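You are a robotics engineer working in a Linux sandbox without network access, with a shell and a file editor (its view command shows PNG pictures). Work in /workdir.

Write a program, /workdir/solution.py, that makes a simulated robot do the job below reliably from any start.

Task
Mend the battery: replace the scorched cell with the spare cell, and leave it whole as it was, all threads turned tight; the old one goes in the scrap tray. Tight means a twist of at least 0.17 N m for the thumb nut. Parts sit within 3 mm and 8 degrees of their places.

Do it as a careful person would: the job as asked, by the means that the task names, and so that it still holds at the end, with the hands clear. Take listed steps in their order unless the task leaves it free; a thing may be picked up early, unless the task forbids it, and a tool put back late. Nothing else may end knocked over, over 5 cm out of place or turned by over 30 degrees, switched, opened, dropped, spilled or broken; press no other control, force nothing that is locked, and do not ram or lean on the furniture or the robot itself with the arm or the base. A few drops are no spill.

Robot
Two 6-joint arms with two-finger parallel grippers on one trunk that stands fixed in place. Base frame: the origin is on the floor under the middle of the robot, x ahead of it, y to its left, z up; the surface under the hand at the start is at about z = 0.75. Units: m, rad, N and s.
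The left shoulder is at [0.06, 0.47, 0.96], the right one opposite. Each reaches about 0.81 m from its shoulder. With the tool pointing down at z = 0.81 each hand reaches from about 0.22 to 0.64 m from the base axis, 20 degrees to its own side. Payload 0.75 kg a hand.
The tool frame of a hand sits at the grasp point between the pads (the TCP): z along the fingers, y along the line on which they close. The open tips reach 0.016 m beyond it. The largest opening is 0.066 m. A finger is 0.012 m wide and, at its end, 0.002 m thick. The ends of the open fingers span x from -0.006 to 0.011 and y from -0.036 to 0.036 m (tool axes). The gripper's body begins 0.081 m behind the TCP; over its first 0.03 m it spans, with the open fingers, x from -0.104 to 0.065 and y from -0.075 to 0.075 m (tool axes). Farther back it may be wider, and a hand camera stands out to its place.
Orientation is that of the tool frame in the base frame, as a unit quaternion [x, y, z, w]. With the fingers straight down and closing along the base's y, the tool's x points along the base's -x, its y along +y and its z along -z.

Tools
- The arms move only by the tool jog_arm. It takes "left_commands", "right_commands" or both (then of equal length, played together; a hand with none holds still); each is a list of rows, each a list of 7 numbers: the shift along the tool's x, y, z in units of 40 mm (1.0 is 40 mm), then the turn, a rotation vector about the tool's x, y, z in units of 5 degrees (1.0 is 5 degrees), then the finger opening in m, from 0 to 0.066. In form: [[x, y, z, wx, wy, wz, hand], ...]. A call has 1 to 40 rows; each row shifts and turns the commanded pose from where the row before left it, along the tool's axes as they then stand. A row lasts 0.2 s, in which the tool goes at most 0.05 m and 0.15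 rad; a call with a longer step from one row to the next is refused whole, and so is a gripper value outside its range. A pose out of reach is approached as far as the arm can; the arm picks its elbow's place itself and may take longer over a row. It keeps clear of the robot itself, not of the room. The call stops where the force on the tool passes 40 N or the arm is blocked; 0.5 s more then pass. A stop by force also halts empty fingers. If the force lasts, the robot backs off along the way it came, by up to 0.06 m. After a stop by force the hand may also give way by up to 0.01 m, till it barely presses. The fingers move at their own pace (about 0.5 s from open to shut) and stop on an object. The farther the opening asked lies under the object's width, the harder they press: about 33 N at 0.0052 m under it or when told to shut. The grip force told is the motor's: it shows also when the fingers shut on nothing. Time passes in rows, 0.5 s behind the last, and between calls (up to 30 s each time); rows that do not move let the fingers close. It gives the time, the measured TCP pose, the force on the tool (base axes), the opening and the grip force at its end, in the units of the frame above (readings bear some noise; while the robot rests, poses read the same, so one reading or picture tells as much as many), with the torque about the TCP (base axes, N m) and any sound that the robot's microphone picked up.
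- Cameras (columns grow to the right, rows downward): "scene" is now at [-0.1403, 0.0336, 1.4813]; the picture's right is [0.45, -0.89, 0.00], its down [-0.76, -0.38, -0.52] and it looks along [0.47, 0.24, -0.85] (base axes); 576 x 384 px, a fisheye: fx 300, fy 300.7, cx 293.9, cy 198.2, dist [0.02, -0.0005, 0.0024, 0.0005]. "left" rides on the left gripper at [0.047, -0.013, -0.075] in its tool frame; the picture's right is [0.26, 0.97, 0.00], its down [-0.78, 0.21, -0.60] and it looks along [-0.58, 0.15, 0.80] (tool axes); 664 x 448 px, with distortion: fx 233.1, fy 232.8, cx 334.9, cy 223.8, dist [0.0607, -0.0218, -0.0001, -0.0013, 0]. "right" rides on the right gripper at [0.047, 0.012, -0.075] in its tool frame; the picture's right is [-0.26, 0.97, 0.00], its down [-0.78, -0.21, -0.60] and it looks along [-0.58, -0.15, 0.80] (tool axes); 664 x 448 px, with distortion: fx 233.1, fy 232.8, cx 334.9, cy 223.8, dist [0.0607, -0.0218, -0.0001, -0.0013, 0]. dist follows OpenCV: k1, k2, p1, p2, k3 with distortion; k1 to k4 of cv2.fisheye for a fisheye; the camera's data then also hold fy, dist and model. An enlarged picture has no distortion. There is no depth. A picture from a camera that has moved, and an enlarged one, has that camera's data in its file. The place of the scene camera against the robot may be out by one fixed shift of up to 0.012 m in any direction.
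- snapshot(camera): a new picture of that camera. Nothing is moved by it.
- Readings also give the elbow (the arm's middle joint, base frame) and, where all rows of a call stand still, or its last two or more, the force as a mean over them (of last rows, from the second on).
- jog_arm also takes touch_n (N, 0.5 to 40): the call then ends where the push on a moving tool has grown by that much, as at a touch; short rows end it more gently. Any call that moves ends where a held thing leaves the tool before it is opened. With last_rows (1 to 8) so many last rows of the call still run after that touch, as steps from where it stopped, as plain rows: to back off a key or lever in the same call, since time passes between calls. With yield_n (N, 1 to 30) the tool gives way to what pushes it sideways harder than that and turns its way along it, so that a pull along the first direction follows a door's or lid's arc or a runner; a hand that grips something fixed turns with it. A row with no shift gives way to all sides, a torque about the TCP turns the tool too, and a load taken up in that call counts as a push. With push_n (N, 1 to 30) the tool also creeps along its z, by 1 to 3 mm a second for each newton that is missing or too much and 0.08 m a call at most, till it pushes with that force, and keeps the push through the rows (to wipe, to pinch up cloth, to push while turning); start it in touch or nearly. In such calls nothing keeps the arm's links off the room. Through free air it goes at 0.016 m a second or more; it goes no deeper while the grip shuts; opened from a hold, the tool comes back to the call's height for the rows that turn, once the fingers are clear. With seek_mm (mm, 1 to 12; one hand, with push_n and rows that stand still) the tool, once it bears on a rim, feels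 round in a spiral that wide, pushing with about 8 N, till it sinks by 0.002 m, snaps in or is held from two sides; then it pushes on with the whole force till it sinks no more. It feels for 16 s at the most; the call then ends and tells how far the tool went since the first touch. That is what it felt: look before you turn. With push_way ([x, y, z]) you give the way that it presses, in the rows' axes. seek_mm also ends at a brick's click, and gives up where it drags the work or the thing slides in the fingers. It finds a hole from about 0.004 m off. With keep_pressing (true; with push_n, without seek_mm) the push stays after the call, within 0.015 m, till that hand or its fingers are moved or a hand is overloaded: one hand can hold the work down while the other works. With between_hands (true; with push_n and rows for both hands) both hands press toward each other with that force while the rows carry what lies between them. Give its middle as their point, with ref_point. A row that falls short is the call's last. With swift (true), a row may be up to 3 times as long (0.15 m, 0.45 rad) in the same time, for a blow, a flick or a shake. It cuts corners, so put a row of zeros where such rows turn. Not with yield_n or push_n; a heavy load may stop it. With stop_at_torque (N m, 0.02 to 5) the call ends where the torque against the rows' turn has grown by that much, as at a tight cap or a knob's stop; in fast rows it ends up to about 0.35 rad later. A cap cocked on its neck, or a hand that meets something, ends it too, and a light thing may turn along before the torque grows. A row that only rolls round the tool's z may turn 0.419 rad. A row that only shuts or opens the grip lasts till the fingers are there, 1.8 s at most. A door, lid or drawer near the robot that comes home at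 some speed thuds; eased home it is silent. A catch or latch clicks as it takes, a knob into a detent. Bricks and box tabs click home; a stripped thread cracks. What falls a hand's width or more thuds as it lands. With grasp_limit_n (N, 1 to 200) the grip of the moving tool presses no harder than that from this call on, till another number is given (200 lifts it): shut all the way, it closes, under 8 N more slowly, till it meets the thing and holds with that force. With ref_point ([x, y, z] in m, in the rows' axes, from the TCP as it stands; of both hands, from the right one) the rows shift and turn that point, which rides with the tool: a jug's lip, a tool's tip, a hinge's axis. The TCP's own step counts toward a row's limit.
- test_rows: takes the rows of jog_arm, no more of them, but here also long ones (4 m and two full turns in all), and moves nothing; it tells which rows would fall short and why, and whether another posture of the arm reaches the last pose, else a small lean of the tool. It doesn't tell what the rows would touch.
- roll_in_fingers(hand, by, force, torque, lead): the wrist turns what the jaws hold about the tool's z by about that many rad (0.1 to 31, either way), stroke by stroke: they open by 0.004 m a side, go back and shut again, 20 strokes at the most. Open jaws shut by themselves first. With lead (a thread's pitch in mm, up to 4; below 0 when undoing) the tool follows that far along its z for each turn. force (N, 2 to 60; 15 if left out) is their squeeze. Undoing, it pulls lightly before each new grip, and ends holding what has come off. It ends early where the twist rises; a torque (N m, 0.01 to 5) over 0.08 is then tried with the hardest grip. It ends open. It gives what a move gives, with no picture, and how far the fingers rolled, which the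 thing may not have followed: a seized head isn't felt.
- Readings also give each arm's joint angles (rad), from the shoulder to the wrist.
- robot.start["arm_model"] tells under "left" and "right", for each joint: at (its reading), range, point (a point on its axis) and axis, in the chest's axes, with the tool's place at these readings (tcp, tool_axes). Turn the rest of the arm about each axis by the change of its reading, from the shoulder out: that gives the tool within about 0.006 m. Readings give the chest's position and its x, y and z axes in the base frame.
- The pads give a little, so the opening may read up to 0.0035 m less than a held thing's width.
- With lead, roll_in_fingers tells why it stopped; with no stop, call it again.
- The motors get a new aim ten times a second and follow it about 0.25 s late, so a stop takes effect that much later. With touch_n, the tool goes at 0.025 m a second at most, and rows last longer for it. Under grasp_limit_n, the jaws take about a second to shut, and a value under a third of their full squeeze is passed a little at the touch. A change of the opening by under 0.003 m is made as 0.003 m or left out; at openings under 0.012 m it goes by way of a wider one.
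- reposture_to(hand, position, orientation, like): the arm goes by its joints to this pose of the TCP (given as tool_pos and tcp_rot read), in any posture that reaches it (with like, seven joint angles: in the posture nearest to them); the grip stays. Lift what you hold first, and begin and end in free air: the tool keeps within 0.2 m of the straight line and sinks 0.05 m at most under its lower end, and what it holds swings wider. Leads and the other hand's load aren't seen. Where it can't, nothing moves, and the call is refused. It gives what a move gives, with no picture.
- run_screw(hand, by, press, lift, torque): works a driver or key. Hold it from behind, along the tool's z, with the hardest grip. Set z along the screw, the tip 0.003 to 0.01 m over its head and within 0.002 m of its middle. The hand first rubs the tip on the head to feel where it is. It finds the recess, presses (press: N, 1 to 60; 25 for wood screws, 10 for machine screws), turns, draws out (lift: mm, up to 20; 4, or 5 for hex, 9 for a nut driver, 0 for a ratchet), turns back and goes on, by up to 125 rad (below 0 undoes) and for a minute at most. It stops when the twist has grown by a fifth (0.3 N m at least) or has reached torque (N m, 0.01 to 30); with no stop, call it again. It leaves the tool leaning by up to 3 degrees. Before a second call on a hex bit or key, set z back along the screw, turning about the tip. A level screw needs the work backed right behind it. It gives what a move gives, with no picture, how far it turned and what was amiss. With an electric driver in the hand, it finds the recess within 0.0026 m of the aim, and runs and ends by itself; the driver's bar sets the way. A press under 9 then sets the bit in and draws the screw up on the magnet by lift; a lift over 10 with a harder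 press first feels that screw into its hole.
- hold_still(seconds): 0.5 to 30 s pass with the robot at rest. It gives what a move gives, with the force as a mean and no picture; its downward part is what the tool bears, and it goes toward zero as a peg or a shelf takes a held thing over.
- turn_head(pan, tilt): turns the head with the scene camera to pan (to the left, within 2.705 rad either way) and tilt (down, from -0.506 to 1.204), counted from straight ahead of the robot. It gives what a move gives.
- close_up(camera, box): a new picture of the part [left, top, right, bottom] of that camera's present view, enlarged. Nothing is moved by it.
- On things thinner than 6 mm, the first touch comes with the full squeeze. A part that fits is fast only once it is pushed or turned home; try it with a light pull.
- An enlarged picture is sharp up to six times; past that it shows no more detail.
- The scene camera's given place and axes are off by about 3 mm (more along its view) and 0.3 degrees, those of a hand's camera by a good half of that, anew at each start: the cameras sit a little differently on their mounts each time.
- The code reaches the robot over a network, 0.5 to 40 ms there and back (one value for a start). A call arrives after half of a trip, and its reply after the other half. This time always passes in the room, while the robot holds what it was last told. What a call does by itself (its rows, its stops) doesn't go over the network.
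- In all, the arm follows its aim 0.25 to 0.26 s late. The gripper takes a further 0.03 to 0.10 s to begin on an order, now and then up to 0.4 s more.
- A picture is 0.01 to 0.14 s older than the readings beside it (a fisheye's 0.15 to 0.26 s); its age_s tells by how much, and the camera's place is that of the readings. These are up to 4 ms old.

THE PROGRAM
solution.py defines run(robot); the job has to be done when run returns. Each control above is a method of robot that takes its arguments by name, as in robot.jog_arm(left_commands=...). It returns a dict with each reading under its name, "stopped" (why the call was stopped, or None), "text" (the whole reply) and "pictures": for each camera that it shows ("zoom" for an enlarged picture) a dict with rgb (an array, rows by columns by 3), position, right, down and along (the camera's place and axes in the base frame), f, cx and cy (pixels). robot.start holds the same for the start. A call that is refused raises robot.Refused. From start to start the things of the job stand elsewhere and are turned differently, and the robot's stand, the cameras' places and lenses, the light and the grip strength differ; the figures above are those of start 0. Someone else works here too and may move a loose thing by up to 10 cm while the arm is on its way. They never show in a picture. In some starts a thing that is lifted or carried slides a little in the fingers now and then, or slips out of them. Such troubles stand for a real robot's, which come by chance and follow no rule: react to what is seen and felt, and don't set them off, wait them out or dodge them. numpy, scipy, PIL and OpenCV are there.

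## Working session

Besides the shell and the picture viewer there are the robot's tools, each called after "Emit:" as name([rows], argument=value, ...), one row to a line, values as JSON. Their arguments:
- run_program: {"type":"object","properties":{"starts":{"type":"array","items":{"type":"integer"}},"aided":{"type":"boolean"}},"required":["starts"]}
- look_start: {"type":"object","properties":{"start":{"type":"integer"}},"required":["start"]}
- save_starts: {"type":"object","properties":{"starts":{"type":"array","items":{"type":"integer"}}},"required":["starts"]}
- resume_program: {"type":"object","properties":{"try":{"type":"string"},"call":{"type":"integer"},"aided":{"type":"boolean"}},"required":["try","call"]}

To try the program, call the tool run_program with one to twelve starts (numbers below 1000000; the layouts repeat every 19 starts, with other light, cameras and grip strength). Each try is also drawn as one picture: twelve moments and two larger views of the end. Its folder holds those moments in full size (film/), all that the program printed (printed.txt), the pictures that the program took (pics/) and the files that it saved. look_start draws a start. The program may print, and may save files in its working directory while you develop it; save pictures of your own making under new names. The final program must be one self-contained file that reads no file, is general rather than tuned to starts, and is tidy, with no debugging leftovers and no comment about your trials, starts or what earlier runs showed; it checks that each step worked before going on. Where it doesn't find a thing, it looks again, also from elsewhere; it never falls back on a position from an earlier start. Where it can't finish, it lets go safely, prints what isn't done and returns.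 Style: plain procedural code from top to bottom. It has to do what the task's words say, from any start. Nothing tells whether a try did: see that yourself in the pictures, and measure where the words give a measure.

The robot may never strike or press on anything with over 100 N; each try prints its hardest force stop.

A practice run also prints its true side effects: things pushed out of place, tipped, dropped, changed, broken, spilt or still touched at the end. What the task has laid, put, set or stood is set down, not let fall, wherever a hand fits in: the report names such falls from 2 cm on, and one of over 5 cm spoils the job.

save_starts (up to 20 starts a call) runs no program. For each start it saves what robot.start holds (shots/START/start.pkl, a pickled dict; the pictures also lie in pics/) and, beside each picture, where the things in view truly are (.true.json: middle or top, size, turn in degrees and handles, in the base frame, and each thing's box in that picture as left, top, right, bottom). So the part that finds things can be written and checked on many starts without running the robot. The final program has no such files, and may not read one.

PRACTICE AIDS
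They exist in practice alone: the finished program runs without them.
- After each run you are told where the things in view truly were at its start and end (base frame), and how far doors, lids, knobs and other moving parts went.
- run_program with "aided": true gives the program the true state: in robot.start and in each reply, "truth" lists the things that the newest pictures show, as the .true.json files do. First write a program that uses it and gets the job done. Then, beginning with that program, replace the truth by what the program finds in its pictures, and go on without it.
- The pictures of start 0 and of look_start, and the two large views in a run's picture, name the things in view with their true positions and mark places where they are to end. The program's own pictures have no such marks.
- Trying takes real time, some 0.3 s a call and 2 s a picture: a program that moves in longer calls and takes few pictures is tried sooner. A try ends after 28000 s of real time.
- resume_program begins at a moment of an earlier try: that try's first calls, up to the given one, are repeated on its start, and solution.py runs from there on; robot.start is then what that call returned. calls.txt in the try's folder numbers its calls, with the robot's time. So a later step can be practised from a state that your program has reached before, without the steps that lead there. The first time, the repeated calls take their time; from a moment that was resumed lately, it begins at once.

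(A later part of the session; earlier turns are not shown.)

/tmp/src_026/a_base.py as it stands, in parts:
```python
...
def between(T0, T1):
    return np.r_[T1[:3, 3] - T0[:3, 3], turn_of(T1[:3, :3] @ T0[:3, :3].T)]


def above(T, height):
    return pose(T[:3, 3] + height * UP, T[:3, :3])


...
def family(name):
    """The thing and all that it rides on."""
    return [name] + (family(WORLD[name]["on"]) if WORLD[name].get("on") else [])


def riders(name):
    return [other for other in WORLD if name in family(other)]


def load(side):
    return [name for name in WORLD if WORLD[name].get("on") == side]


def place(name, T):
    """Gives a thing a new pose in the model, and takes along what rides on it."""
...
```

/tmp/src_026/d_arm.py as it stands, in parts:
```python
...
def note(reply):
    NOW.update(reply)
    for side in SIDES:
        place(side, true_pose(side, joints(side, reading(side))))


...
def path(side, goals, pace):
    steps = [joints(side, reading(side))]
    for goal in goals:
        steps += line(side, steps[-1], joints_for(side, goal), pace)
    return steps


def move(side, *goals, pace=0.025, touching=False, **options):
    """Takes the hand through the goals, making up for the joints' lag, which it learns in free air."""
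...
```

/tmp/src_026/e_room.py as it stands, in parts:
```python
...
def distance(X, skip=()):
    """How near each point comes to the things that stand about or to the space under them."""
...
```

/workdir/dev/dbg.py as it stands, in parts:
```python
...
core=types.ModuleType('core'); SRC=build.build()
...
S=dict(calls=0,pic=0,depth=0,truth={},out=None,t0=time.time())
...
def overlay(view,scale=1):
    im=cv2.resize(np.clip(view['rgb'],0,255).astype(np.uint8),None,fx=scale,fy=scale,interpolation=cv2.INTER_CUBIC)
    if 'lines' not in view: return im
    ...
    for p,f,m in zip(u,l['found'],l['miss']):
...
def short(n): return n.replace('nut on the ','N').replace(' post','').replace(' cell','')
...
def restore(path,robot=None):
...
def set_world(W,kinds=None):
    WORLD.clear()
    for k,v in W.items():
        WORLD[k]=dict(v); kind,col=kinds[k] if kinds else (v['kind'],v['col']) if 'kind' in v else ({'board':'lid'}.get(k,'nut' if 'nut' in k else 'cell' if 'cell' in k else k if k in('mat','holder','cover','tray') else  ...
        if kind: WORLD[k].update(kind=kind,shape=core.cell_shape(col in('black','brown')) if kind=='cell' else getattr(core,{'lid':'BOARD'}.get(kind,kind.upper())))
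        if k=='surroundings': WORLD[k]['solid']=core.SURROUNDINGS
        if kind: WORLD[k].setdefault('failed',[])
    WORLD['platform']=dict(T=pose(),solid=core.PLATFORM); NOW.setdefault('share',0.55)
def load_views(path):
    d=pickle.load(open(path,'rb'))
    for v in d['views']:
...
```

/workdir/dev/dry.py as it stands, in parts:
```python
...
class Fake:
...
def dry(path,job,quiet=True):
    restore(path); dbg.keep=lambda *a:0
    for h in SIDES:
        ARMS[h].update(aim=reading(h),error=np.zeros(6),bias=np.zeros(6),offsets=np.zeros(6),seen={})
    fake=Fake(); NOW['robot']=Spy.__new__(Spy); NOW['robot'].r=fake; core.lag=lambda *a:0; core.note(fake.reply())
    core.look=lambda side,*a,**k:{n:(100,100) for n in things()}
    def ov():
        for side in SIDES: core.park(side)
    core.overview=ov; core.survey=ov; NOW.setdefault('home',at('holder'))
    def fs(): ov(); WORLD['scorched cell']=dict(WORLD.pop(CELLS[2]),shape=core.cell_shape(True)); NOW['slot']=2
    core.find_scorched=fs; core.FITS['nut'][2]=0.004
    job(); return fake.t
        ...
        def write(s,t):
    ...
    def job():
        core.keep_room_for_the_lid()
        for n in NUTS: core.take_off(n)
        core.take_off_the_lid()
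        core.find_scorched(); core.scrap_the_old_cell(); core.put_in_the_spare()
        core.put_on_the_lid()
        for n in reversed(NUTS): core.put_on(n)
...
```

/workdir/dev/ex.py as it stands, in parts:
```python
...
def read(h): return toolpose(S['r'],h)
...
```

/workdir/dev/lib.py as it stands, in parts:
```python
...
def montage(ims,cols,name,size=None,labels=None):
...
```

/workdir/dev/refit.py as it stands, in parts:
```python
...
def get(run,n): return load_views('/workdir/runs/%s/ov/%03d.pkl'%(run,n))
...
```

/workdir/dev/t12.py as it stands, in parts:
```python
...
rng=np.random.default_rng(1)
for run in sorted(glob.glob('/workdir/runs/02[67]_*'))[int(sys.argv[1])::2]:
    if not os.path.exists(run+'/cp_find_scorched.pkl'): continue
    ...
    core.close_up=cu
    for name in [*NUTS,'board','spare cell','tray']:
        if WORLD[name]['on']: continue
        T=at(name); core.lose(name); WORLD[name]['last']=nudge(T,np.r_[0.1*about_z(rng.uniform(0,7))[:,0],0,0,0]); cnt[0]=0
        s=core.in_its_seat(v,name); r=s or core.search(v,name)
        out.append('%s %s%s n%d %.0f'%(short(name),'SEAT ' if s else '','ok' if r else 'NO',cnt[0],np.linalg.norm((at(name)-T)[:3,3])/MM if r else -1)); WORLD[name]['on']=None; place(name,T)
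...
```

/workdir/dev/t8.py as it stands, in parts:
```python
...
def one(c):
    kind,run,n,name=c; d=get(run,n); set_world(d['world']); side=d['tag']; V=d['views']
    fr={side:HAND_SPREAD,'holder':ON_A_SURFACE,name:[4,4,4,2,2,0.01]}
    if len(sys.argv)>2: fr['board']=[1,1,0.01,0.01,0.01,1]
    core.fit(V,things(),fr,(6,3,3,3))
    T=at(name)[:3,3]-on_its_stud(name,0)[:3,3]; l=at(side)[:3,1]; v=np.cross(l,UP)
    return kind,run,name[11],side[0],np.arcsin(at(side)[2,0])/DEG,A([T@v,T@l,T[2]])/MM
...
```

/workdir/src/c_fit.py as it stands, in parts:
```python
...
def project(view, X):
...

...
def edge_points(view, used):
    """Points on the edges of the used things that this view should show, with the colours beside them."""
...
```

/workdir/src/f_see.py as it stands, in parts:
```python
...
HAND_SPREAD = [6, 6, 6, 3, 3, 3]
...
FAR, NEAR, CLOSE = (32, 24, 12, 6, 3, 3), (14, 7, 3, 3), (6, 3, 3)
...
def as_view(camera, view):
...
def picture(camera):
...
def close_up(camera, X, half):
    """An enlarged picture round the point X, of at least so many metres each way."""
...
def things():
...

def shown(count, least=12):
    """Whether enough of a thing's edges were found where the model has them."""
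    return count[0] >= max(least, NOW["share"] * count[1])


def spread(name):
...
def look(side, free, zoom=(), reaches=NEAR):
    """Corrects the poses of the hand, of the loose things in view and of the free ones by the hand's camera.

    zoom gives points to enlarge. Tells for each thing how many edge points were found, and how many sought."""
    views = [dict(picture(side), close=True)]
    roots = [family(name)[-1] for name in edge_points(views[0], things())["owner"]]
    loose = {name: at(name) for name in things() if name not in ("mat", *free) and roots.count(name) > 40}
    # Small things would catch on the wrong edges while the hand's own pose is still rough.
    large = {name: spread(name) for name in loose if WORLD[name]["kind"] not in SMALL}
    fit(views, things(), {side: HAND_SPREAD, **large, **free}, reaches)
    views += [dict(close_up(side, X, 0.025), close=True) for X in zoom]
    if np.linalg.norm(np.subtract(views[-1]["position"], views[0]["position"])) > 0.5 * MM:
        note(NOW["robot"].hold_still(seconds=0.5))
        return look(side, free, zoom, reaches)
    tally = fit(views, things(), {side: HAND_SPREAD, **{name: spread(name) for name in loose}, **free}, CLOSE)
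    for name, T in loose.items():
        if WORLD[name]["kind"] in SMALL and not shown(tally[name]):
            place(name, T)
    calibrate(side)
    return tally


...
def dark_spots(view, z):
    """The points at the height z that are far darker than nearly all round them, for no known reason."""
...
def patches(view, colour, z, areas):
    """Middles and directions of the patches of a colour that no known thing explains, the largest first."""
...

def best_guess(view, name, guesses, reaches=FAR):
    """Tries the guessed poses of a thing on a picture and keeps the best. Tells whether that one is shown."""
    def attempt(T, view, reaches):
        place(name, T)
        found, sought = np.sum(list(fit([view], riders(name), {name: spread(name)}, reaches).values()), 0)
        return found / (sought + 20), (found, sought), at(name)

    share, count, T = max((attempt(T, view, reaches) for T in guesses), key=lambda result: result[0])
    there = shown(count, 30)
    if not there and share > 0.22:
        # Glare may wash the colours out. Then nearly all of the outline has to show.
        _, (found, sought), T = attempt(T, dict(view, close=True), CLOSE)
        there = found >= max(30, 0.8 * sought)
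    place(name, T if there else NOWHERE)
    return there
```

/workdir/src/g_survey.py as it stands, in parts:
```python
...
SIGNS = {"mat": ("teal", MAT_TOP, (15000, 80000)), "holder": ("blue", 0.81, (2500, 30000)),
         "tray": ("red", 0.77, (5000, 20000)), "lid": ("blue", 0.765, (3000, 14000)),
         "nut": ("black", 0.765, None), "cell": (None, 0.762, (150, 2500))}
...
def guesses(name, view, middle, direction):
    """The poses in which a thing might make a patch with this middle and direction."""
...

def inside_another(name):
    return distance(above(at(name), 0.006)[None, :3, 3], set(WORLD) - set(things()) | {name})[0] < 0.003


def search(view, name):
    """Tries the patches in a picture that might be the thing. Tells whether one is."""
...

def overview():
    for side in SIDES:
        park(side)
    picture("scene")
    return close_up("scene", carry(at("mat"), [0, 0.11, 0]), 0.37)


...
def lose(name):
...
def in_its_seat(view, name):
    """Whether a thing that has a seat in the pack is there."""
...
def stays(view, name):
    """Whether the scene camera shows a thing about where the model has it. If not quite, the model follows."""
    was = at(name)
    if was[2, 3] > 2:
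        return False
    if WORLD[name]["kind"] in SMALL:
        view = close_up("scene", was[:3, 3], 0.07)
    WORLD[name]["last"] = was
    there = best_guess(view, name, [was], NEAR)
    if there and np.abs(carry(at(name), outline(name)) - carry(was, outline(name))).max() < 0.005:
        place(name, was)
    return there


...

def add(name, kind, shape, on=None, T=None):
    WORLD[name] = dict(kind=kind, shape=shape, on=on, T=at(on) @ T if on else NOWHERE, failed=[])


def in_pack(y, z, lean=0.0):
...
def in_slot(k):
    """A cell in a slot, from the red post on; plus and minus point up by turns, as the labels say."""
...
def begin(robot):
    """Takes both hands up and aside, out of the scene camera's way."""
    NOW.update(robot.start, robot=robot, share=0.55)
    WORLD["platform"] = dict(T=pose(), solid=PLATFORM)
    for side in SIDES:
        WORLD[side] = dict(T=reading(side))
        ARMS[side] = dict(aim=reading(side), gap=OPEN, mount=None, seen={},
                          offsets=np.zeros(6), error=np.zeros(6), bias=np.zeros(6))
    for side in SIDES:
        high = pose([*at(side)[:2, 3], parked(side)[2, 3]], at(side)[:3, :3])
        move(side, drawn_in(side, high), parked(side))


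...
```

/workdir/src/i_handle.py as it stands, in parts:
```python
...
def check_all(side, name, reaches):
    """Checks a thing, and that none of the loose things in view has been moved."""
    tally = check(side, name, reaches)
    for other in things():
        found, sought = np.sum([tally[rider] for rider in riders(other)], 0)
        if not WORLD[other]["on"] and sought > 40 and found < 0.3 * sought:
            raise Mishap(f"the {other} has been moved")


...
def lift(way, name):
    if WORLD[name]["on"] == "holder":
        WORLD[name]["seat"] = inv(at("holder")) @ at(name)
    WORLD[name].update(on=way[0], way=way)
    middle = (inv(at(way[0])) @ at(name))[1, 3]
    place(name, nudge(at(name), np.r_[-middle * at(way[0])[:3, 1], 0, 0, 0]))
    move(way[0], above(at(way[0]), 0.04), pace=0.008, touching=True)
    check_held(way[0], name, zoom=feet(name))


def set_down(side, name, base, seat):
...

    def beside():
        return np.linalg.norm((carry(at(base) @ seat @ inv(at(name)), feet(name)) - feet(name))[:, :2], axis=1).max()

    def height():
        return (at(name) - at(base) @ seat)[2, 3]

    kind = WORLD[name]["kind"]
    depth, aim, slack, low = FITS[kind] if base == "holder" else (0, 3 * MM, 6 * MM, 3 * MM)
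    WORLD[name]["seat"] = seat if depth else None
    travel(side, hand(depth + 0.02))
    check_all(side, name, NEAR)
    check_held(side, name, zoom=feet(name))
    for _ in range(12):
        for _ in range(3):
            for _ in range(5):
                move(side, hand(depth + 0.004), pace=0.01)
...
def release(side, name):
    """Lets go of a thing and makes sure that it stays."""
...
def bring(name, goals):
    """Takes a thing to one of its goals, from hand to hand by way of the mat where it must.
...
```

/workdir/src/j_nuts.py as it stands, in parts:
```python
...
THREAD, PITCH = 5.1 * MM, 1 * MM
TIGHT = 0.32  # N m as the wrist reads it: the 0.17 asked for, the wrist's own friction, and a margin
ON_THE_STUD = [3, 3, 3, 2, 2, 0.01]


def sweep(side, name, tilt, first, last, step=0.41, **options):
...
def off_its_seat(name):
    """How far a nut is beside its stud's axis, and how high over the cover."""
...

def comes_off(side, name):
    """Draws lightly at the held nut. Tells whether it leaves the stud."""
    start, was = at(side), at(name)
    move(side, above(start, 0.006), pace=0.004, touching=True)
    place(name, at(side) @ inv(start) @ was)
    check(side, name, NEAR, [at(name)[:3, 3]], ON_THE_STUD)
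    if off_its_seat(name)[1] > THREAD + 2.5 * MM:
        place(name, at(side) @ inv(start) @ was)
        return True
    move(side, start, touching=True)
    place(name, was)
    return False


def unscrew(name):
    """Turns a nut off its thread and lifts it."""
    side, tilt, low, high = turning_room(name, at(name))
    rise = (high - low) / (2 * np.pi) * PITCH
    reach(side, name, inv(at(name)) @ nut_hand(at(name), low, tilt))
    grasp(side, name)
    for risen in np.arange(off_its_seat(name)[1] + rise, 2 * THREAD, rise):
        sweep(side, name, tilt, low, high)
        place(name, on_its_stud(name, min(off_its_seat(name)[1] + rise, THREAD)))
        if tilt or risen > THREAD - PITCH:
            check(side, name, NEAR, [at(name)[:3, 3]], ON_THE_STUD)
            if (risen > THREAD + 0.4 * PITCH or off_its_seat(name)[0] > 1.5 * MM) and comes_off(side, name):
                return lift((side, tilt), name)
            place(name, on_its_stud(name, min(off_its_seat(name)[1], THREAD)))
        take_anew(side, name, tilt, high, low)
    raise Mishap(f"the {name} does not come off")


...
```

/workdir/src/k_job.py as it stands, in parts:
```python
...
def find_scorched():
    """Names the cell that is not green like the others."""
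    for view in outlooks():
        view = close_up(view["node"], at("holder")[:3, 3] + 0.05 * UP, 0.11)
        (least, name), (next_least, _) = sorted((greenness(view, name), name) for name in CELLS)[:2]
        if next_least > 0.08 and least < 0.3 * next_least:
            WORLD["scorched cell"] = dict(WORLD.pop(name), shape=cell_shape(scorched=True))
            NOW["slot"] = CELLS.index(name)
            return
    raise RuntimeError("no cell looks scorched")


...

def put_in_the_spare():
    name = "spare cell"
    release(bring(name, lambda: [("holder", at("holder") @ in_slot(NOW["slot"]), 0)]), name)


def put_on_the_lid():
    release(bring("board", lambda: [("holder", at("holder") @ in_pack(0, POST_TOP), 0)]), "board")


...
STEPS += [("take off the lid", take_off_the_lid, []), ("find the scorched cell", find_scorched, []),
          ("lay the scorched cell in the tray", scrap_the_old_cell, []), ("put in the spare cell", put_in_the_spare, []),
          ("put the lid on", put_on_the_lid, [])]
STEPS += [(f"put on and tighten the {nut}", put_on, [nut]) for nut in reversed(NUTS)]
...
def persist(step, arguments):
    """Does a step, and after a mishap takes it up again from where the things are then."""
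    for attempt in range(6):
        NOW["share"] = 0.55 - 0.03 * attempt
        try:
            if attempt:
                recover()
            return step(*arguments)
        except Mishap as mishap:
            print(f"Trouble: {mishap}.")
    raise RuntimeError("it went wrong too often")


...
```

```bash
cd /workdir && python - <<'E'
def sub(f,a,b):
    s=open('src/'+f).read(); assert s.count(a)==1,(f,a,s.count(a)); open('src/'+f,'w').write(s.replace(a,b))
s=open('src/f_see.py').read()
i=s.index('    # Small things would catch'); j=s.index('    for name, T in loose.items():')
s=s[:i]+'''    # Small things would catch on the wrong edges while the hand's own pose is still rough.
    large = {name: spread(name) for name in loose if WORLD[name]["kind"] not in SMALL}
    fit(views, things(), {side: HAND_SPREAD, **large, **free}, reaches[:-2])
    every = {side: HAND_SPREAD, **{name: spread(name) for name in loose}, **free}
    tally = fit(views, things(), every, CLOSE if reaches == CLOSE else NEAR)
    if len(zoom):
        views += [dict(close_up(side, X, 0.025), close=True) for X in zoom]
        if np.linalg.norm(np.subtract(views[-1]["position"], views[0]["position"])) > 0.5 * MM:
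            note(NOW["robot"].hold_still(seconds=0.5))
            return look(side, free, zoom, reaches)
        tally = fit(views, things(), every, CLOSE)
'''+s[j:]
open('src/f_see.py','w').write(s)
sub('f_see.py','NOW["share"] * count[1])','(0.55 - 0.03 * NOW["setbacks"]) * count[1])')
sub('f_see.py','''    """Whether enough of a thing's edges were found where the model has them."""''','''    """Whether enough of a thing's edges were found where the model has them. After setbacks fewer will do."""''')
sub('g_survey.py','robot=robot, share=0.55)','robot=robot, setbacks=0)')
sub('k_job.py','''    for attempt in range(6):
        NOW["share"] = 0.55 - 0.03 * attempt
        try:
            if attempt:
''','''    for setbacks in range(6):
        NOW["setbacks"] = setbacks
        try:
            if setbacks:
''')
sub('i_handle.py','''        if not WORLD[other]["on"] and sought > 40 and found < 0.3 * sought:''','''        if not WORLD[other]["on"] and sought > 40 and found < 0.3 * sought and NOW["setbacks"] < 3:''')
sub('i_handle.py','else (0, 3 * MM, 6 * MM, 3 * MM)','else (0, 3 * MM, 8 * MM, 9 * MM)')
sub('f_see.py','def best_guess(view, name, guesses, reaches=FAR):','def best_guess(view, name, guesses, reaches=FAR, free=None):')
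sub('f_see.py','{name: spread(name)}, reaches).values()), 0)','{name: free or spread(name)}, reaches).values()), 0)')
s=open('src/j_nuts.py').read()
i=s.index('def comes_off('); j=s.index('def unscrew(')
s=s[:i]+'''def comes_off(side, name):
    """Draws lightly at the held nut. Tells whether it leaves the stud, rather than take the pack along."""
    start, pack = at(side), at("holder")
    WORLD[name]["on"] = side
    move(side, above(start, 0.007), pace=0.004, touching=True)
    best_guess(dict(picture(side), close=True), "holder", [pack, at(side) @ inv(start) @ pack], NEAR, DANGLING)
    off = off_its_seat(name)[1] > THREAD + 2.5 * MM
    place("holder", pack)
    if not off:
        move(side, start, touching=True)
        WORLD[name]["on"] = "holder"
    return off


'''+s[j:]
s=s.replace('''ON_THE_STUD = [3, 3, 3, 2, 2, 0.01]
''','''ON_THE_STUD = [3, 3, 3, 2, 2, 0.01]
DANGLING = [3, 3, 3, 1, 1, 1]
''')
open('src/j_nuts.py','w').write(s)
s=open('dev/dbg.py').read().replace("NOW.setdefault('share',0.55)","NOW.setdefault('setbacks',0)")
open('dev/dbg.py','w').write(s)
E
grep -n "seat" src/*.py | grep -v "^src/h_plan\|off_its_seat" | head -30
cat > dev/t15.py <<'E'
# comes_off on saved pictures: old verdict against the new measurement
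import sys,glob,re; sys.path.insert(0,'/workdir/dev')
from refit import *
dbg.S['out']=open('/dev/null','w'); dbg.keep=lambda *a:0
for run in sorted(glob.glob('/workdir/runs/027_*')):
    r=run.split('/')[-1]; L=open(run+'/out.txt').read().split('\n'); out=[]
    for i,l in enumerate(L):
        if 'COMES_OFF' not in l: continue
        name=re.search('nut on the \w+ post',l)[0]; n=int(re.search(r'look#(\d+)',L[i+2])[1]); dz=6+float(re.search(r'miss \[(.*?)\]',L[i+1])[1].split()[2])
        d=get(r,n); set_world(d['before']); side=d['tag']; WORLD[name]['on']=side; pack=at('holder')
        h0=core.off_its_seat(name)[1]/MM
        ok=core.best_guess(d['views'][0],'holder',[pack,above(pack,dz*MM)],NEAR,core.DANGLING)
        out.append('%s rose %.1f h %.1f>%.1f %s %s'%(short(name),dz,h0,core.off_its_seat(name)[1]/MM,'LIFT' if 'LIFT' in L[i+3] else '-','%d/%d'%tuple(dbg.S['tried'][0])))
    print(r,*out,sep=' | ')
E
OMP_NUM_THREADS=1 python dev/t15.py 2>&1 | grep -v Warn
```

```text
src/g_survey.py:103:def in_its_seat(view, name):
src/g_survey.py:104:    """Whether a thing that has a seat in the pack is there."""
src/g_survey.py:105:    seat = WORLD[name].get("seat")
src/g_survey.py:106:    if seat is None:
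src/g_survey.py:109:    T = at("holder") @ seat
src/g_survey.py:117:    if not any(in_its_seat(view, name) or search(view, name) for view in chain([first_view], outlooks())):
src/i_handle.py:3:# For each kind of thing and its seat in the pack: how deep it goes in, how closely it is aimed,
src/i_handle.py:4:# and how far beside and above the seat it may seem to be once it is down.
src/i_handle.py:70:        WORLD[name]["seat"] = inv(at("holder")) @ at(name)
src/i_handle.py:78:def set_down(side, name, base, seat):
src/i_handle.py:79:    """Lowers a held thing till it rests; seat is its pose there, seen from the base."""
src/i_handle.py:81:        return above(at(base) @ seat, height) @ inv(at(name)) @ at(side)
src/i_handle.py:84:        return np.linalg.norm((carry(at(base) @ seat @ inv(at(name)), feet(name)) - feet(name))[:, :2], axis=1).max()
src/i_handle.py:87:        return (at(name) - at(base) @ seat)[2, 3]
src/i_handle.py:91:    WORLD[name]["seat"] = seat if depth else None
src/i_handle.py:122:    seat = inv(at("holder")) @ at(name)
src/i_handle.py:127:        risen = (at(name) - at("holder") @ seat)[2, 3]
src/i_handle.py:128:        place(name, at("holder") @ seat)
src/i_handle.py:138:        way, hold, base, seat, last = plan(name, goals())
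src/i_handle.py:145:        set_down(side, name, base, seat)
src/i_handle.py:148:        place(name, at(base) @ seat)
src/k_job.py:9:    seat = plan("board", aside("board"))[3]
src/k_job.py:10:    WORLD["room for the lid"] = dict(T=at("mat") @ seat, solid=[prism("any", 25, 105, 0, 10)])
  name=re.search('nut on the \w+ post',l)[0]; n=int(re.search(r'look#(\d+)',L[i+2])[1]); dz=6+float(re.search(r'miss \[(.*?)\]',L[i+1])[1].split()[2])
027_start38 | Nred rose 7.8 h 12.8>13.3 LIFT 71/72 | Nblack rose 7.9 h 13.0>13.1 LIFT 265/283
027_start41 | Nred rose 3.2 h 8.0>7.5 LIFT 58/61 | Nblack rose 5.1 h 10.2>10.5 LIFT 224/236
027_start44 | Nred rose 6.2 h 11.5>11.8 LIFT 67/67 | Nblack rose 4.9 h 10.5>10.3 LIFT 266/273
027_start48 | Nred rose 5.2 h 10.4>10.7 LIFT 47/47 | Nblack rose 6.5 h 11.5>11.6 LIFT 259/273
027_start59 | Nred rose 8.2 h 13.9>13.8 LIFT 198/204 | Nblack rose 7.6 h 12.7>12.6 LIFT 260/270
027_start62 | Nred rose 7.7 h 13.6>13.5 LIFT 218/234 | Nblack rose 4.0 h 9.2>9.0 LIFT 266/281
027_start65 | Nred rose 7.5 h 13.0>13.3 LIFT 80/95 | Nblack rose 7.1 h 12.4>12.2 LIFT 223/236
027_start70 | Nred rose 3.4 h 8.9>10.1 LIFT 104/104 | Nblack rose 5.5 h 10.8>10.7 LIFT 246/259
027_start71 | Nred rose 6.3 h 11.9>12.9 LIFT 96/98 | Nblack rose 8.0 h 13.1>13.6 LIFT 265/277
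027_start73 | Nred rose 5.0 h 10.2>12.3 LIFT 91/91 | Nblack rose 7.8 h 12.9>13.3 LIFT 268/278 | Nred rose 7.8 h 13.2>15.7 - 95/97
027_start74 | Nred rose 3.2 h 6.7>-8237.3 - 29/29 | Nred rose 0.2 h 4.2>4.3 - 30/30 | Nred rose 6.8 h 11.1>4.9 LIFT 30/30
027_start75 | Nred rose 5.7 h 10.7>10.6 LIFT 44/45 | Nblack rose 5.7 h 10.9>10.7 LIFT 253/264
```

```bash
cd /workdir && python - <<'E'
def sub(f,a,b):
    s=open('src/'+f).read(); assert s.count(a)==1,(f,a,s.count(a)); open('src/'+f,'w').write(s.replace(a,b))
sub('f_see.py','there = shown(count, 30)','there = shown(count)')
sub('f_see.py','def shown(count, least=12):','def shown(count):')
sub('f_see.py','max(least, (0.55','max(12, (0.55')
sub('j_nuts.py','above(start, 0.007)','above(start, 0.008)')
sub('i_handle.py','''    if WORLD[name]["on"] == "holder":
        WORLD[name]["seat"] = inv(at("holder")) @ at(name)
''','')
sub('i_handle.py','''    WORLD[name]["seat"] = seat if depth else None
''','')
sub('g_survey.py','''    seat = WORLD[name].get("seat")
    if seat is None:
        return False
    WORLD[name]["on"] = "holder"
    T = at("holder") @ seat
    if not best_guess(close_up(view["node"], T[:3, 3], 0.07), name, [T], NEAR):
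''','''    if WORLD[name]["seat"] is None:
        return False
    WORLD[name]["on"] = "holder"
    T = at("holder") @ WORLD[name]["seat"]
    if not best_guess(close_up(view["node"], T[:3, 3], 0.07), name, [T, above(T, 0.005)], NEAR):
''')
sub('g_survey.py','''def add(name, kind, shape, on=None, T=None):
    WORLD[name] = dict(kind=kind, shape=shape, on=on, T=at(on) @ T if on else NOWHERE, failed=[])
''','''def add(name, kind, shape, on=None, seat=None):
    WORLD[name] = dict(kind=kind, shape=shape, on=on, seat=seat, T=at(on) @ seat if on else NOWHERE, failed=[])
''')
sub('k_job.py','''            NOW["slot"] = CELLS.index(name)
''','''            WORLD["spare cell"]["seat"] = WORLD["scorched cell"]["seat"]
''')
sub('k_job.py','''def put_in_the_spare():
    name = "spare cell"
    release(bring(name, lambda: [("holder", at("holder") @ in_slot(NOW["slot"]), 0)]), name)


def put_on_the_lid():
    release(bring("board", lambda: [("holder", at("holder") @ in_pack(0, POST_TOP), 0)]), "board")
''','''def put_in(name):
    release(bring(name, lambda: [("holder", at("holder") @ WORLD[name]["seat"], 0)]), name)
''')
sub('k_job.py','''("put in the spare cell", put_in_the_spare, []),
          ("put the lid on", put_on_the_lid, [])]''','''("put in the spare cell", put_in, ["spare cell"]),
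          ("put the lid on", put_in, ["board"])]''')
s=open('dev/dbg.py').read().replace("        if kind: WORLD[k].setdefault('failed',[])\n","""        if kind: WORLD[k].setdefault('failed',[])
        if kind and S.get('seats',True):
            WORLD[k]['seat']=core.in_pack(0,POST_TOP) if k=='board' else core.in_pack(NUTS[k],COVER_TOP) if k in NUTS else core.in_slot(2) if k=='scorched cell' or k=='spare cell' and CELLS[2] not in W else core.in_slot(CELLS.index(k)) if k in CELLS else None
""")
open('dev/dbg.py','w').write(s)
s=open('dev/dry.py').read().replace("NOW['slot']=2","WORLD['spare cell']['seat']=core.in_slot(2)").replace("core.put_in_the_spare()","core.put_in('spare cell')").replace("core.put_on_the_lid()","core.put_in('board')").replace("[2]=0.004","[2]=0.008")
open('dev/dry.py','w').write(s)
s=open('dev/t12.py').read().replace("'board','spare cell','tray']","'board']").replace("s=core.in_its_seat(v,name);","s=core.in_its_seat(v,name); out.append(str(np.array(dbg.S['tried']).tolist()));")
open('dev/t12.py','w').write(s)
E
export OMP_NUM_THREADS=1; python dev/t12.py 0 > /tmp/a & python dev/t12.py 1 > /tmp/b; wait; cat /tmp/a /tmp/b | sed 's/, /\//g; s/\]\/\[/ /g'
```

```text
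026_start41  [[0/56 0/57]]  Nred ok n2 1  [[0/52 0/54]]  Nblack ok n3 3  [[5/191 0/191]]  board ok n1 3
026_start44  [[0/55 0/56]]  Nred ok n2 1  [[0/51 4/53]]  Nblack ok n2 0  [[0/203 5/202]]  board ok n1 4
026_start47  [[0/57 0/57]]  Nred ok n4 173  [[0/52 0/53]]  Nblack ok n2 3  [[2/185 0/191]]  board ok n1 4
026_start49  [[0/56 0/56]]  Nred ok n6 2  [[0/53 0/56]]  Nblack ok n2 3  [[1/197 1/196]]  board ok n1 2
026_start53  [[0/55 0/56]]  Nred ok n2 0  [[0/50 0/53]]  Nblack ok n3 3  [[1/203 2/202]]  board ok n1 5
027_start38  [[0/58 0/58]]  Nred ok n2 2  [[0/52 0/54]]  Nblack ok n4 3  [[1/195 0/194]]  board ok n1 2
027_start44  [[0/55 3/55]]  Nred ok n2 2  [[4/51 2/54]]  Nblack ok n2 3  [[2/203 1/202]]  board ok n1 0
027_start59  [[0/57 0/56]]  Nred ok n2 2  [[0/52 0/54]]  Nblack ok n3 1  [[3/181 0/180]]  board ok n1 2
027_start65  [[0/55 0/56]]  Nred ok n2 1  [[0/46 0/51]]  Nblack ok n2 2  [[76/206 77/206 77/206]]  board ok n1 0
027_start71  [[0/56 0/54]]  Nred ok n2 2  [[0/51 0/54]]  Nblack ok n6 3  [[1/197 2/197]]  board ok n1 2
026_start39  [[0/56 0/58]]  Nred ok n2 1  [[1/51 0/54]]  Nblack ok n5 3  [[1/180 1/180]]  board ok n1 2
026_start42  [[0/56 0/57]]  Nred ok n3 1  [[0/51 0/54]]  Nblack ok n2 2  [[4/179 3/179]]  board ok n1 4
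026_start45  [[0/56 0/55]]  Nred ok n4 1  [[0/50 0/54]]  Nblack ok n3 2  [[1/206 3/207]]  board ok n1 2
026_start48  [[0/55 0/56]]  Nred ok n3 3  [[0/52 0/54]]  Nblack ok n2 4  [[1/198 4/198]]  board ok n1 4
026_start50  [[0/57 0/57]]  Nred ok n2 0  [[0/51 0/53]]  Nblack ok n3 3  [[2/194 5/193]]  board ok n1 6
026_start55  [[0/56 0/55]]  Nred ok n2 3  [[0/52 0/56]]  Nblack ok n2 2  [[0/198 1/198]]  board ok n1 2
027_start41  [[0/57 0/58]]  Nred ok n2 1  [[2/52 0/53]]  Nblack ok n2 2  [[2/178 3/176]]  board ok n1 2
027_start48  [[0/56 0/56]]  Nred ok n4 2  [[0/52 0/54]]  Nblack ok n3 4  [[1/198 4/198]]  board ok n1 5
027_start62  [[0/56 0/56]]  Nred ok n2 2  [[0/53 0/55]]  Nblack ok n2 4  [[1/195 2/195]]  board ok n1 3
027_start70  [[0/55 0/55]]  Nred ok n2 3  [[1/52 0/54]]  Nblack ok n5 3  [[2/202 0/201]]  board ok n1 3
027_start73  [[0/56 0/56]]  Nred ok n2 1  [[0/52 0/56]]  Nblack ok n6 4  [[4/197 3/196]]  board ok n1 3
027_start75  [[0/57 0/57]]  Nred ok n4 2  [[0/52 0/54]]  Nblack ok n2 2  [[0/195 3/195]]  board ok n1 2
```

```bash
cd /workdir && cat > dev/t16.py <<'E'
import sys,glob,json,os; sys.path.insert(0,'/workdir/dev')
from refit import *
dbg.S['out']=open('/dev/null','w'); dbg.keep=lambda *a:0
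ims=[]
for n in (50,58):
    d=get('027_start65',n); set_world(d['world']); v=d['views'][0]; WORLD['board']['on']='holder'; T=at('holder')@WORLD['board']['seat']
    print(core.best_guess(v,'board',[T,above(T,0.005)],NEAR),dbg.S['tried'],core.fit([v],riders('board'),{'board':[1e-3]*6},(3,)))
u=project(v,T[:3,3]).astype(int); ims.append(overlay(v,4)[4*u[1]-200:4*u[1]+200,4*u[0]-400:4*u[0]+400])
run='/workdir/runs/026_start47'; NOW.clear(); restore(run+'/cp_find_scorched.pkl')
ov=[f for f in sorted(glob.glob(run+'/pics/*_zoom.json')) if json.load(open(f))['position'][2]>1.3 and json.load(open(f))['f']<1000 and int(os.path.basename(f)[:3])>100]
v=json.load(open(ov[0])); v['rgb']=cv2.imread(ov[0][:-4]+'png')[...,::-1]; v=core.as_view('scene',v)
def cu(cam,X,half):
    u=project(v,X); k=3.5; M=np.float32([[k,0,222-k*u[0]],[0,k,222-k*u[1]]])
    return dict(v,rgb=np.maximum(cv2.warpAffine(v['rgb'],M,(445,445),flags=cv2.INTER_CUBIC),0),f=v['f']*k,cx=222+k*(v['cx']-u[0]),cy=222+k*(v['cy']-u[1]))
name='nut on the red post'; T=at(name); core.lose(name)
for p,_ in core.dark_spots(v,0.765):
    z=cu(0,p,0); ok=core.best_guess(z,name,core.guesses(name,v,p,0))
    print(p/MM,ok,ok and core.inside_another(name),np.array(dbg.S['tried']).tolist())
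    if ok: ims.append(overlay(z))
    place(name,NOWHERE)
lib.montage(ims,3,'/workdir/pics/m.png',size=(660,445))
E
python dev/t16.py
```

```text
True [array([ 93, 133]), array([ 92, 133])] {'board': (3, 29), 'cover': (90, 104)}
True [array([ 96, 133]), array([ 96, 133])] {'board': (3, 29), 'cover': (93, 104)}
[410. 106. 765.] True False [[5, 60], [10, 60], [34, 60], [34, 60]]
[420.   0. 765.] False False [[0, 0], [0, 0], [0, 0], [0, 0]]
[430. -80. 765.] False False [[0, 0], [0, 0], [0, 2], [0, 0]]
[564. 102. 765.] False False [[13, 60], [14, 60], [13, 60], [12, 60]]
[580.  48. 765.] False False [[15, 62], [18, 62], [22, 62], [16, 62], [26, 61]]
[582.  80. 765.] True False [[31, 61], [17, 61], [33, 60], [31, 61]]
[676.  -2. 765.] False False [[9, 62], [20, 64], [23, 64], [9, 64], [25, 64]]
[688. 150. 765.] False False [[10, 63], [18, 64], [19, 64], [15, 64], [20, 64]]
[732. 150. 765.] True False [[13, 64], [48, 64], [42, 64], [49, 64]]
[734. 192. 765.] False False [[20, 64], [22, 64], [24, 64], [18, 65], [28, 66]]
```

View /workdir/pics/m.png

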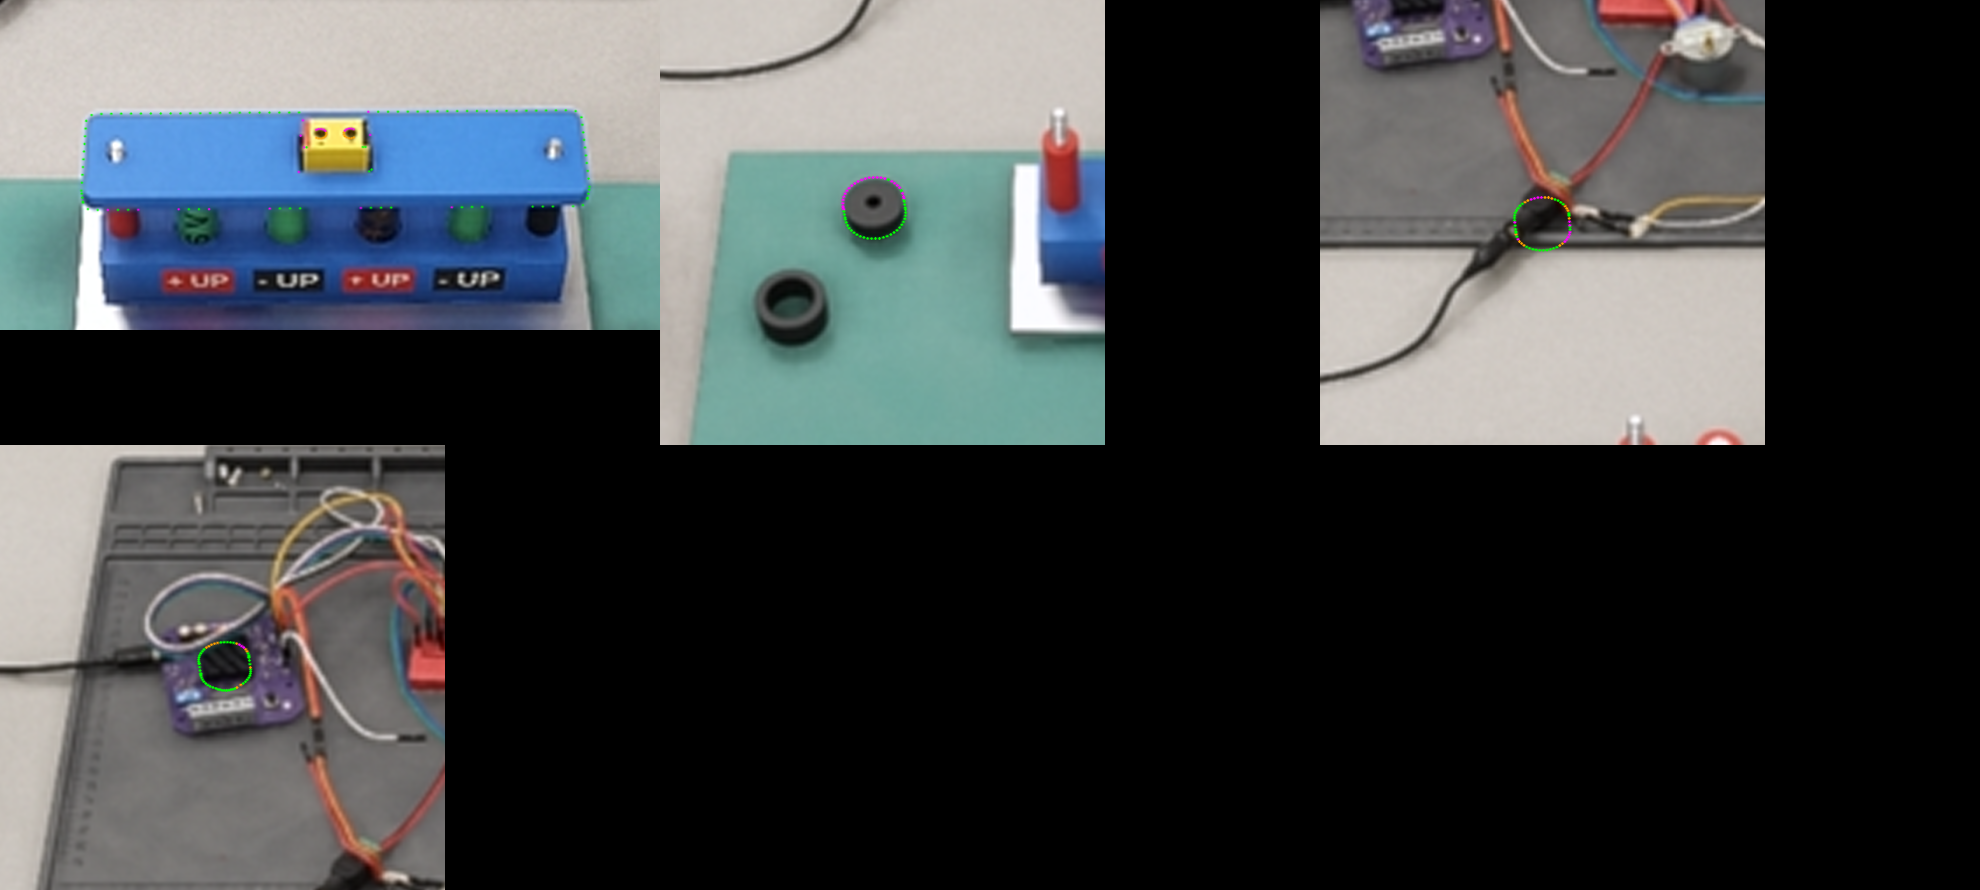

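```bash
cd /workdir && python - <<'E'
def sub(f,a,b):
    s=open('src/'+f).read(); assert s.count(a)==1,(f,a,s.count(a)); open('src/'+f,'w').write(s.replace(a,b))
s=open('src/f_see.py').read()
i=s.index('    share, count, T = max((attempt'); j=s.index('    place(name, T if there')
s=s[:i]+'''    _, count, T = max((attempt(T, view, reaches) for T in guesses), key=lambda result: result[0])
    there = shown(count)
    if WORLD[name]["kind"] in SMALL and not view["close"] and shown(count, 0.25):
        # Glare may wash out its colours, and other things share them, so its outline decides.
        _, count, T = attempt(T, dict(view, close=True), CLOSE)
        there = shown(count, 0.85)
'''+s[j:]
open('src/f_see.py','w').write(s)
sub('f_see.py','def shown(count):','def shown(count, share=0.55):')
sub('f_see.py','max(12, (0.55 -','max(12, (share -')
s=open('src/g_survey.py').read()
i=s.index('def inside_another('); j=s.index('def overview(')
s=s[:i]+'''def detail(view, name, X):
    """The picture, enlarged round X if the thing that is sought there is small."""
    return close_up(view["node"], X, 0.07) if WORLD[name]["kind"] in SMALL else view


def inside_another(name):
    middle = at(name)[:3, 3] + 0.006 * UP
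    return WORLD[name]["kind"] in SMALL and distance(A([middle]), [name, "room for the lid"])[0] < 0.003


def search(view, name):
    """Tries the patches in a picture that might be the thing. Tells whether one is."""
    colour, height, areas = SIGNS[WORLD[name]["kind"]]
    found = patches(view, colour or WORLD[name]["shape"][0]["colour"], height, areas) if areas else dark_spots(view, height)
    if "last" in WORLD[name]:
        found.sort(key=lambda patch: np.linalg.norm(patch[0][:2] - WORLD[name]["last"][:2, 3]))
    for middle, direction in found[:8]:
        if best_guess(detail(view, name, middle), name, guesses(name, view, middle, direction)) and not inside_another(name):
            return True
        place(name, NOWHERE)
    return False


'''+s[j:]
open('src/g_survey.py','w').write(s)
sub('g_survey.py','best_guess(close_up(view["node"], T[:3, 3], 0.07), name,','best_guess(detail(view, name, T[:3, 3]), name,')
sub('g_survey.py','''    if WORLD[name]["kind"] in SMALL:
        view = close_up("scene", was[:3, 3], 0.07)
''','')
sub('g_survey.py','best_guess(view, name, [was], NEAR)','best_guess(detail(view, name, was[:3, 3]), name, [was], NEAR)')
E
export OMP_NUM_THREADS=1; python dev/t12.py 0 > /tmp/a & python dev/t12.py 1 > /tmp/b; wait; cat /tmp/a /tmp/b | sed 's/\[\[[^N]*\]\]//; s/\[\[[^Nb]*\]\]//g'; python dev/t14.py | grep -o "True False" | wc -l
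cat > dev/t17.py <<'E'
# the staged look on saved pictures
import sys; sys.path.insert(0,'/workdir/dev')
from refit import *
dbg.keep=lambda *a:0
def redo(run,n,name,reaches):
    d=get(run,n); set_world(d['before']); V=d['views']; core.picture=lambda s:V[0]; it=iter(V[1:]); core.close_up=lambda *a:next(it); core.calibrate=lambda s:None
    t=time.process_time(); core.look(d['tag'],{name:spread(name)},[0]*(len(V)-1),reaches); print('cpu %.1f'%(time.process_time()-t))
redo('027_start48',106,'spare cell',NEAR)
redo('027_start48',112,'spare cell',FAR)
redo('027_start48',79,'scorched cell',NEAR)
redo('027_start44',67,'scorched cell',FAR)
E
python dev/t17.py | sed 's/  */ /g' | cut -c1-330
```

```text
026_start41    Nred ok n2 1    Nblack ok n3 3    board ok n0 3
026_start44    Nred ok n2 1    Nblack ok n2 0    board ok n0 4
026_start47    Nred ok n5 1    Nblack ok n2 3    board ok n0 4
026_start49    Nred ok n6 2    Nblack ok n2 3    board ok n0 2
026_start53    Nred ok n2 1    Nblack ok n3 3    board ok n0 5
027_start38    Nred ok n2 2    Nblack ok n4 3    board ok n0 2
027_start44    Nred ok n2 2    Nblack ok n2 3    board ok n0 0
027_start59    Nred ok n2 2    Nblack ok n3 1    board ok n0 2
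027_start65    Nred ok n2 1    Nblack ok n2 2    board SEAT ok n0 101
027_start71    Nred ok n2 2    Nblack ok n6 3    board ok n0 2
026_start39    Nred ok n2 1    Nblack ok n5 3    board ok n0 2
026_start42    Nred ok n3 1    Nblack ok n2 2    board ok n0 4
026_start45    Nred ok n4 1    Nblack ok n3 2    board ok n0 2
026_start48    Nred ok n3 3    Nblack ok n2 4    board ok n0 4
026_start50    Nred ok n2 0    Nblack ok n3 3    board ok n0 6
026_start55    Nred ok n2 3    Nblack ok n2 2    board ok n0 2
027_start41    Nred ok n2 1    Nblack ok n2 2    board ok n0 2
027_start48    Nred ok n4 2    Nblack ok n3 3    board ok n0 5
027_start62    Nred ok n2 2    Nblack ok n2 4    board ok n0 3
027_start70    Nred ok n2 3    Nblack ok n5 3    board ok n0 3
027_start73    Nred ok n2 1    Nblack ok n6 4    board ok n0 3
027_start75    Nred ok n4 2    Nblack ok n2 2    board ok n0 2
24
 0 0.0 look#0 left d [-0.3 7.1 5.6 -1. 0. -7.5] holder[-1.3 -3.2 0. -0. -0. -7.4] spare[-0.5 0.1 1.4 -0.2 2.5 0.3] | mat 15/37 holder 515/594 first 51/54 second 24/24 fourth 8/8 Nblack 31/67 spare 79/81
cpu 0.2
 0 0.0 look#0 right d [-0.1 -0.7 -0.2 0.2 0. 0. ] holder[ 5. 1.2 0. 0. 0. -0.5] spare[ 7.6 -0.2 0. -0. -0. 2.6] | mat 89/114 holder 597/684 first 107/107 second 45/45 board 37/39 cover 79/80 Nblack 9/61 spare 144/159
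cpu 0.3
 0 0.0 look#0 right d [-1.9 -0.2 0.4 -0. -0.4 0.4] holder[-0.6 -0.4 0. -0. 0. -0.1] board[-1.7 -0.7 -0. -0. -0. 0.1] Nblack[-0.9 0.6 0. -0. -0. 1. ] scorched[-0.5 -0.2 0.9 0.2 0.6 -0. ] | mat 70/73 holder 210/231 second 5/5 board 6/8 cover 57/58 Nblack 58/59 scorched 50/63
cpu 0.1
 0 0.0 look#0 right d [-0.2 3.4 -7. -3.1 0.1 -0.2] board[-0.7 -0.8 0. -0. -0. -0.2] tray[-0.4 0.7 0. 0. 0. 0.1] spare[-2.2 1.4 -0. -0. -0. -1.4] | mat 182/182 holder 263/268 first 81/81 second 40/40 fourth 17/22 cover 91/91 tray 42/42 spare 66/66 scorched 62/73
cpu 0.3
```

```bash
cd /workdir && cat > dev/t18.py <<'E'
import sys,glob,re,pickle; sys.path.insert(0,'/workdir/dev')
from refit import *
dbg.S['out']=open('/dev/null','w'); dbg.keep=lambda *a:0
F=core.fit
def variant(k,side,free,views,reaches):
    roots=[family(n)[-1] for n in edge_points(views[0],things())['owner']]
    loose=[n for n in things() if n not in('mat',*free) and roots.count(n)>40]
    small=[n for n in loose if WORLD[n]['kind'] in SMALL]
    every={side:HAND_SPREAD,**{n:spread(n) for n in loose},**free}
    rest=[n for n in things() if n not in small]
    if k==0: return F(views,things(),every,reaches)
    if k==1:
        F(views,rest,{n:s for n,s in every.items() if n not in small},reaches[:-1]); return F(views,things(),every,NEAR)
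    if k==2:
        F(views,rest,{side:HAND_SPREAD,**free},reaches[:-1]); return F(views,things(),every,NEAR)
    if k==3:
        F(views,rest,{n:s for n,s in every.items() if n not in small},reaches)
        if small: F(views,small,{n:spread(n) for n in small},NEAR)
        return F(views,things(),every,(3,))
R=[]
for run in sorted(glob.glob('/workdir/runs/02[67]_*'))[int(sys.argv[1])::2]:
    r=run.split('/')[-1]; L=open(run+'/out.txt').read().split('\n'); tgt=None; last=-9
    for i,l in enumerate(L):
        m=re.search(r'(REACH|SET_DOWN) (left|right) (nut on the \w+ post|\w+ cell|board)',l)
        if m: tgt=m[3]; pend=FAR if m[1]=='REACH' else NEAR
        m=re.search(r'look#(\d+)',l)
        if m and tgt and pend:
            d=get(r,int(m[1])); res=[]
            for k in range(4):
                set_world(d['before']); H=at('holder'); t=variant(k,d['tag'],{tgt:spread(tgt)},d['views'][:1],pend)
                sm=[t[n][0]/t[n][1] for n in t if WORLD[n]['kind'] in SMALL and not WORLD[n]['on'] and t[n][1]>40]
                res.append([sum(c[0] for c in t.values())/sum(c[1] for c in t.values()),min(sm+[1]),np.linalg.norm(between(H,at('holder'))[:2])/MM,abs(between(H,at('holder'))[5])/DEG,t['mat'][0]/max(1,t['mat'][1])])
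            R.append((r,int(m[1]),res)); pend=None
pickle.dump(R,open('/tmp/t18_%s.pkl'%sys.argv[1],'wb'))
E
export OMP_NUM_THREADS=1; timeout 560 python dev/t18.py 0 & timeout 560 python dev/t18.py 1; wait; python - <<'E'
import pickle,numpy as np
np.set_printoptions(precision=2,suppress=True,linewidth=200)
R=pickle.load(open('/tmp/t18_0.pkl','rb'))+pickle.load(open('/tmp/t18_1.pkl','rb'))
a=np.array([r[2] for r in R]); print(a.shape); print(a.mean(0)); print('small<.55',(a[...,1]<.55).sum(0),'jump>5',(a[...,2]>5).sum(0),'yaw>2',(a[...,3]>2).sum(0),'mat<.5',(a[...,4]<.5).sum(0))
for r in R:
    b=np.array(r[2])
    if np.ptp(b[:,1])>.3 or np.ptp(b[:,2])>3: print(r[0],r[1],b[:,1],b[:,2],b[:,4])
E
```

```text
(433, 4, 5)
[[0.92 0.98 1.31 0.34 0.94]
 [0.92 0.98 1.4  0.35 0.94]
 [0.92 0.98 1.27 0.33 0.94]
 [0.92 0.98 1.4  0.35 0.94]]
small<.55 [2 1 1 1] jump>5 [ 8 14  7 14] yaw>2 [6 7 5 8] mat<.5 [12 10 10 11]
026_start49 43 [1. 1. 1. 1.] [6.33 9.35 6.46 8.42] [0.98 0.98 0.98 0.98]
027_start65 65 [1. 1. 1. 1.] [7.27 7.73 3.82 7.26] [0.44 0.43 0.43 0.43]
027_start65 90 [1. 1. 1. 1.] [10.22 13.19  7.75 12.91] [0.4  0.4  0.43 0.4 ]
026_start48 88 [0.96 0.9  0.91 0.88] [5.67 5.99 1.64 6.13] [0.93 0.96 0.97 0.96]
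027_start48 106 [0.25 0.87 0.87 0.87] [6.97 6.41 6.23 6.37] [0.94 0.94 0.94 0.94]
```

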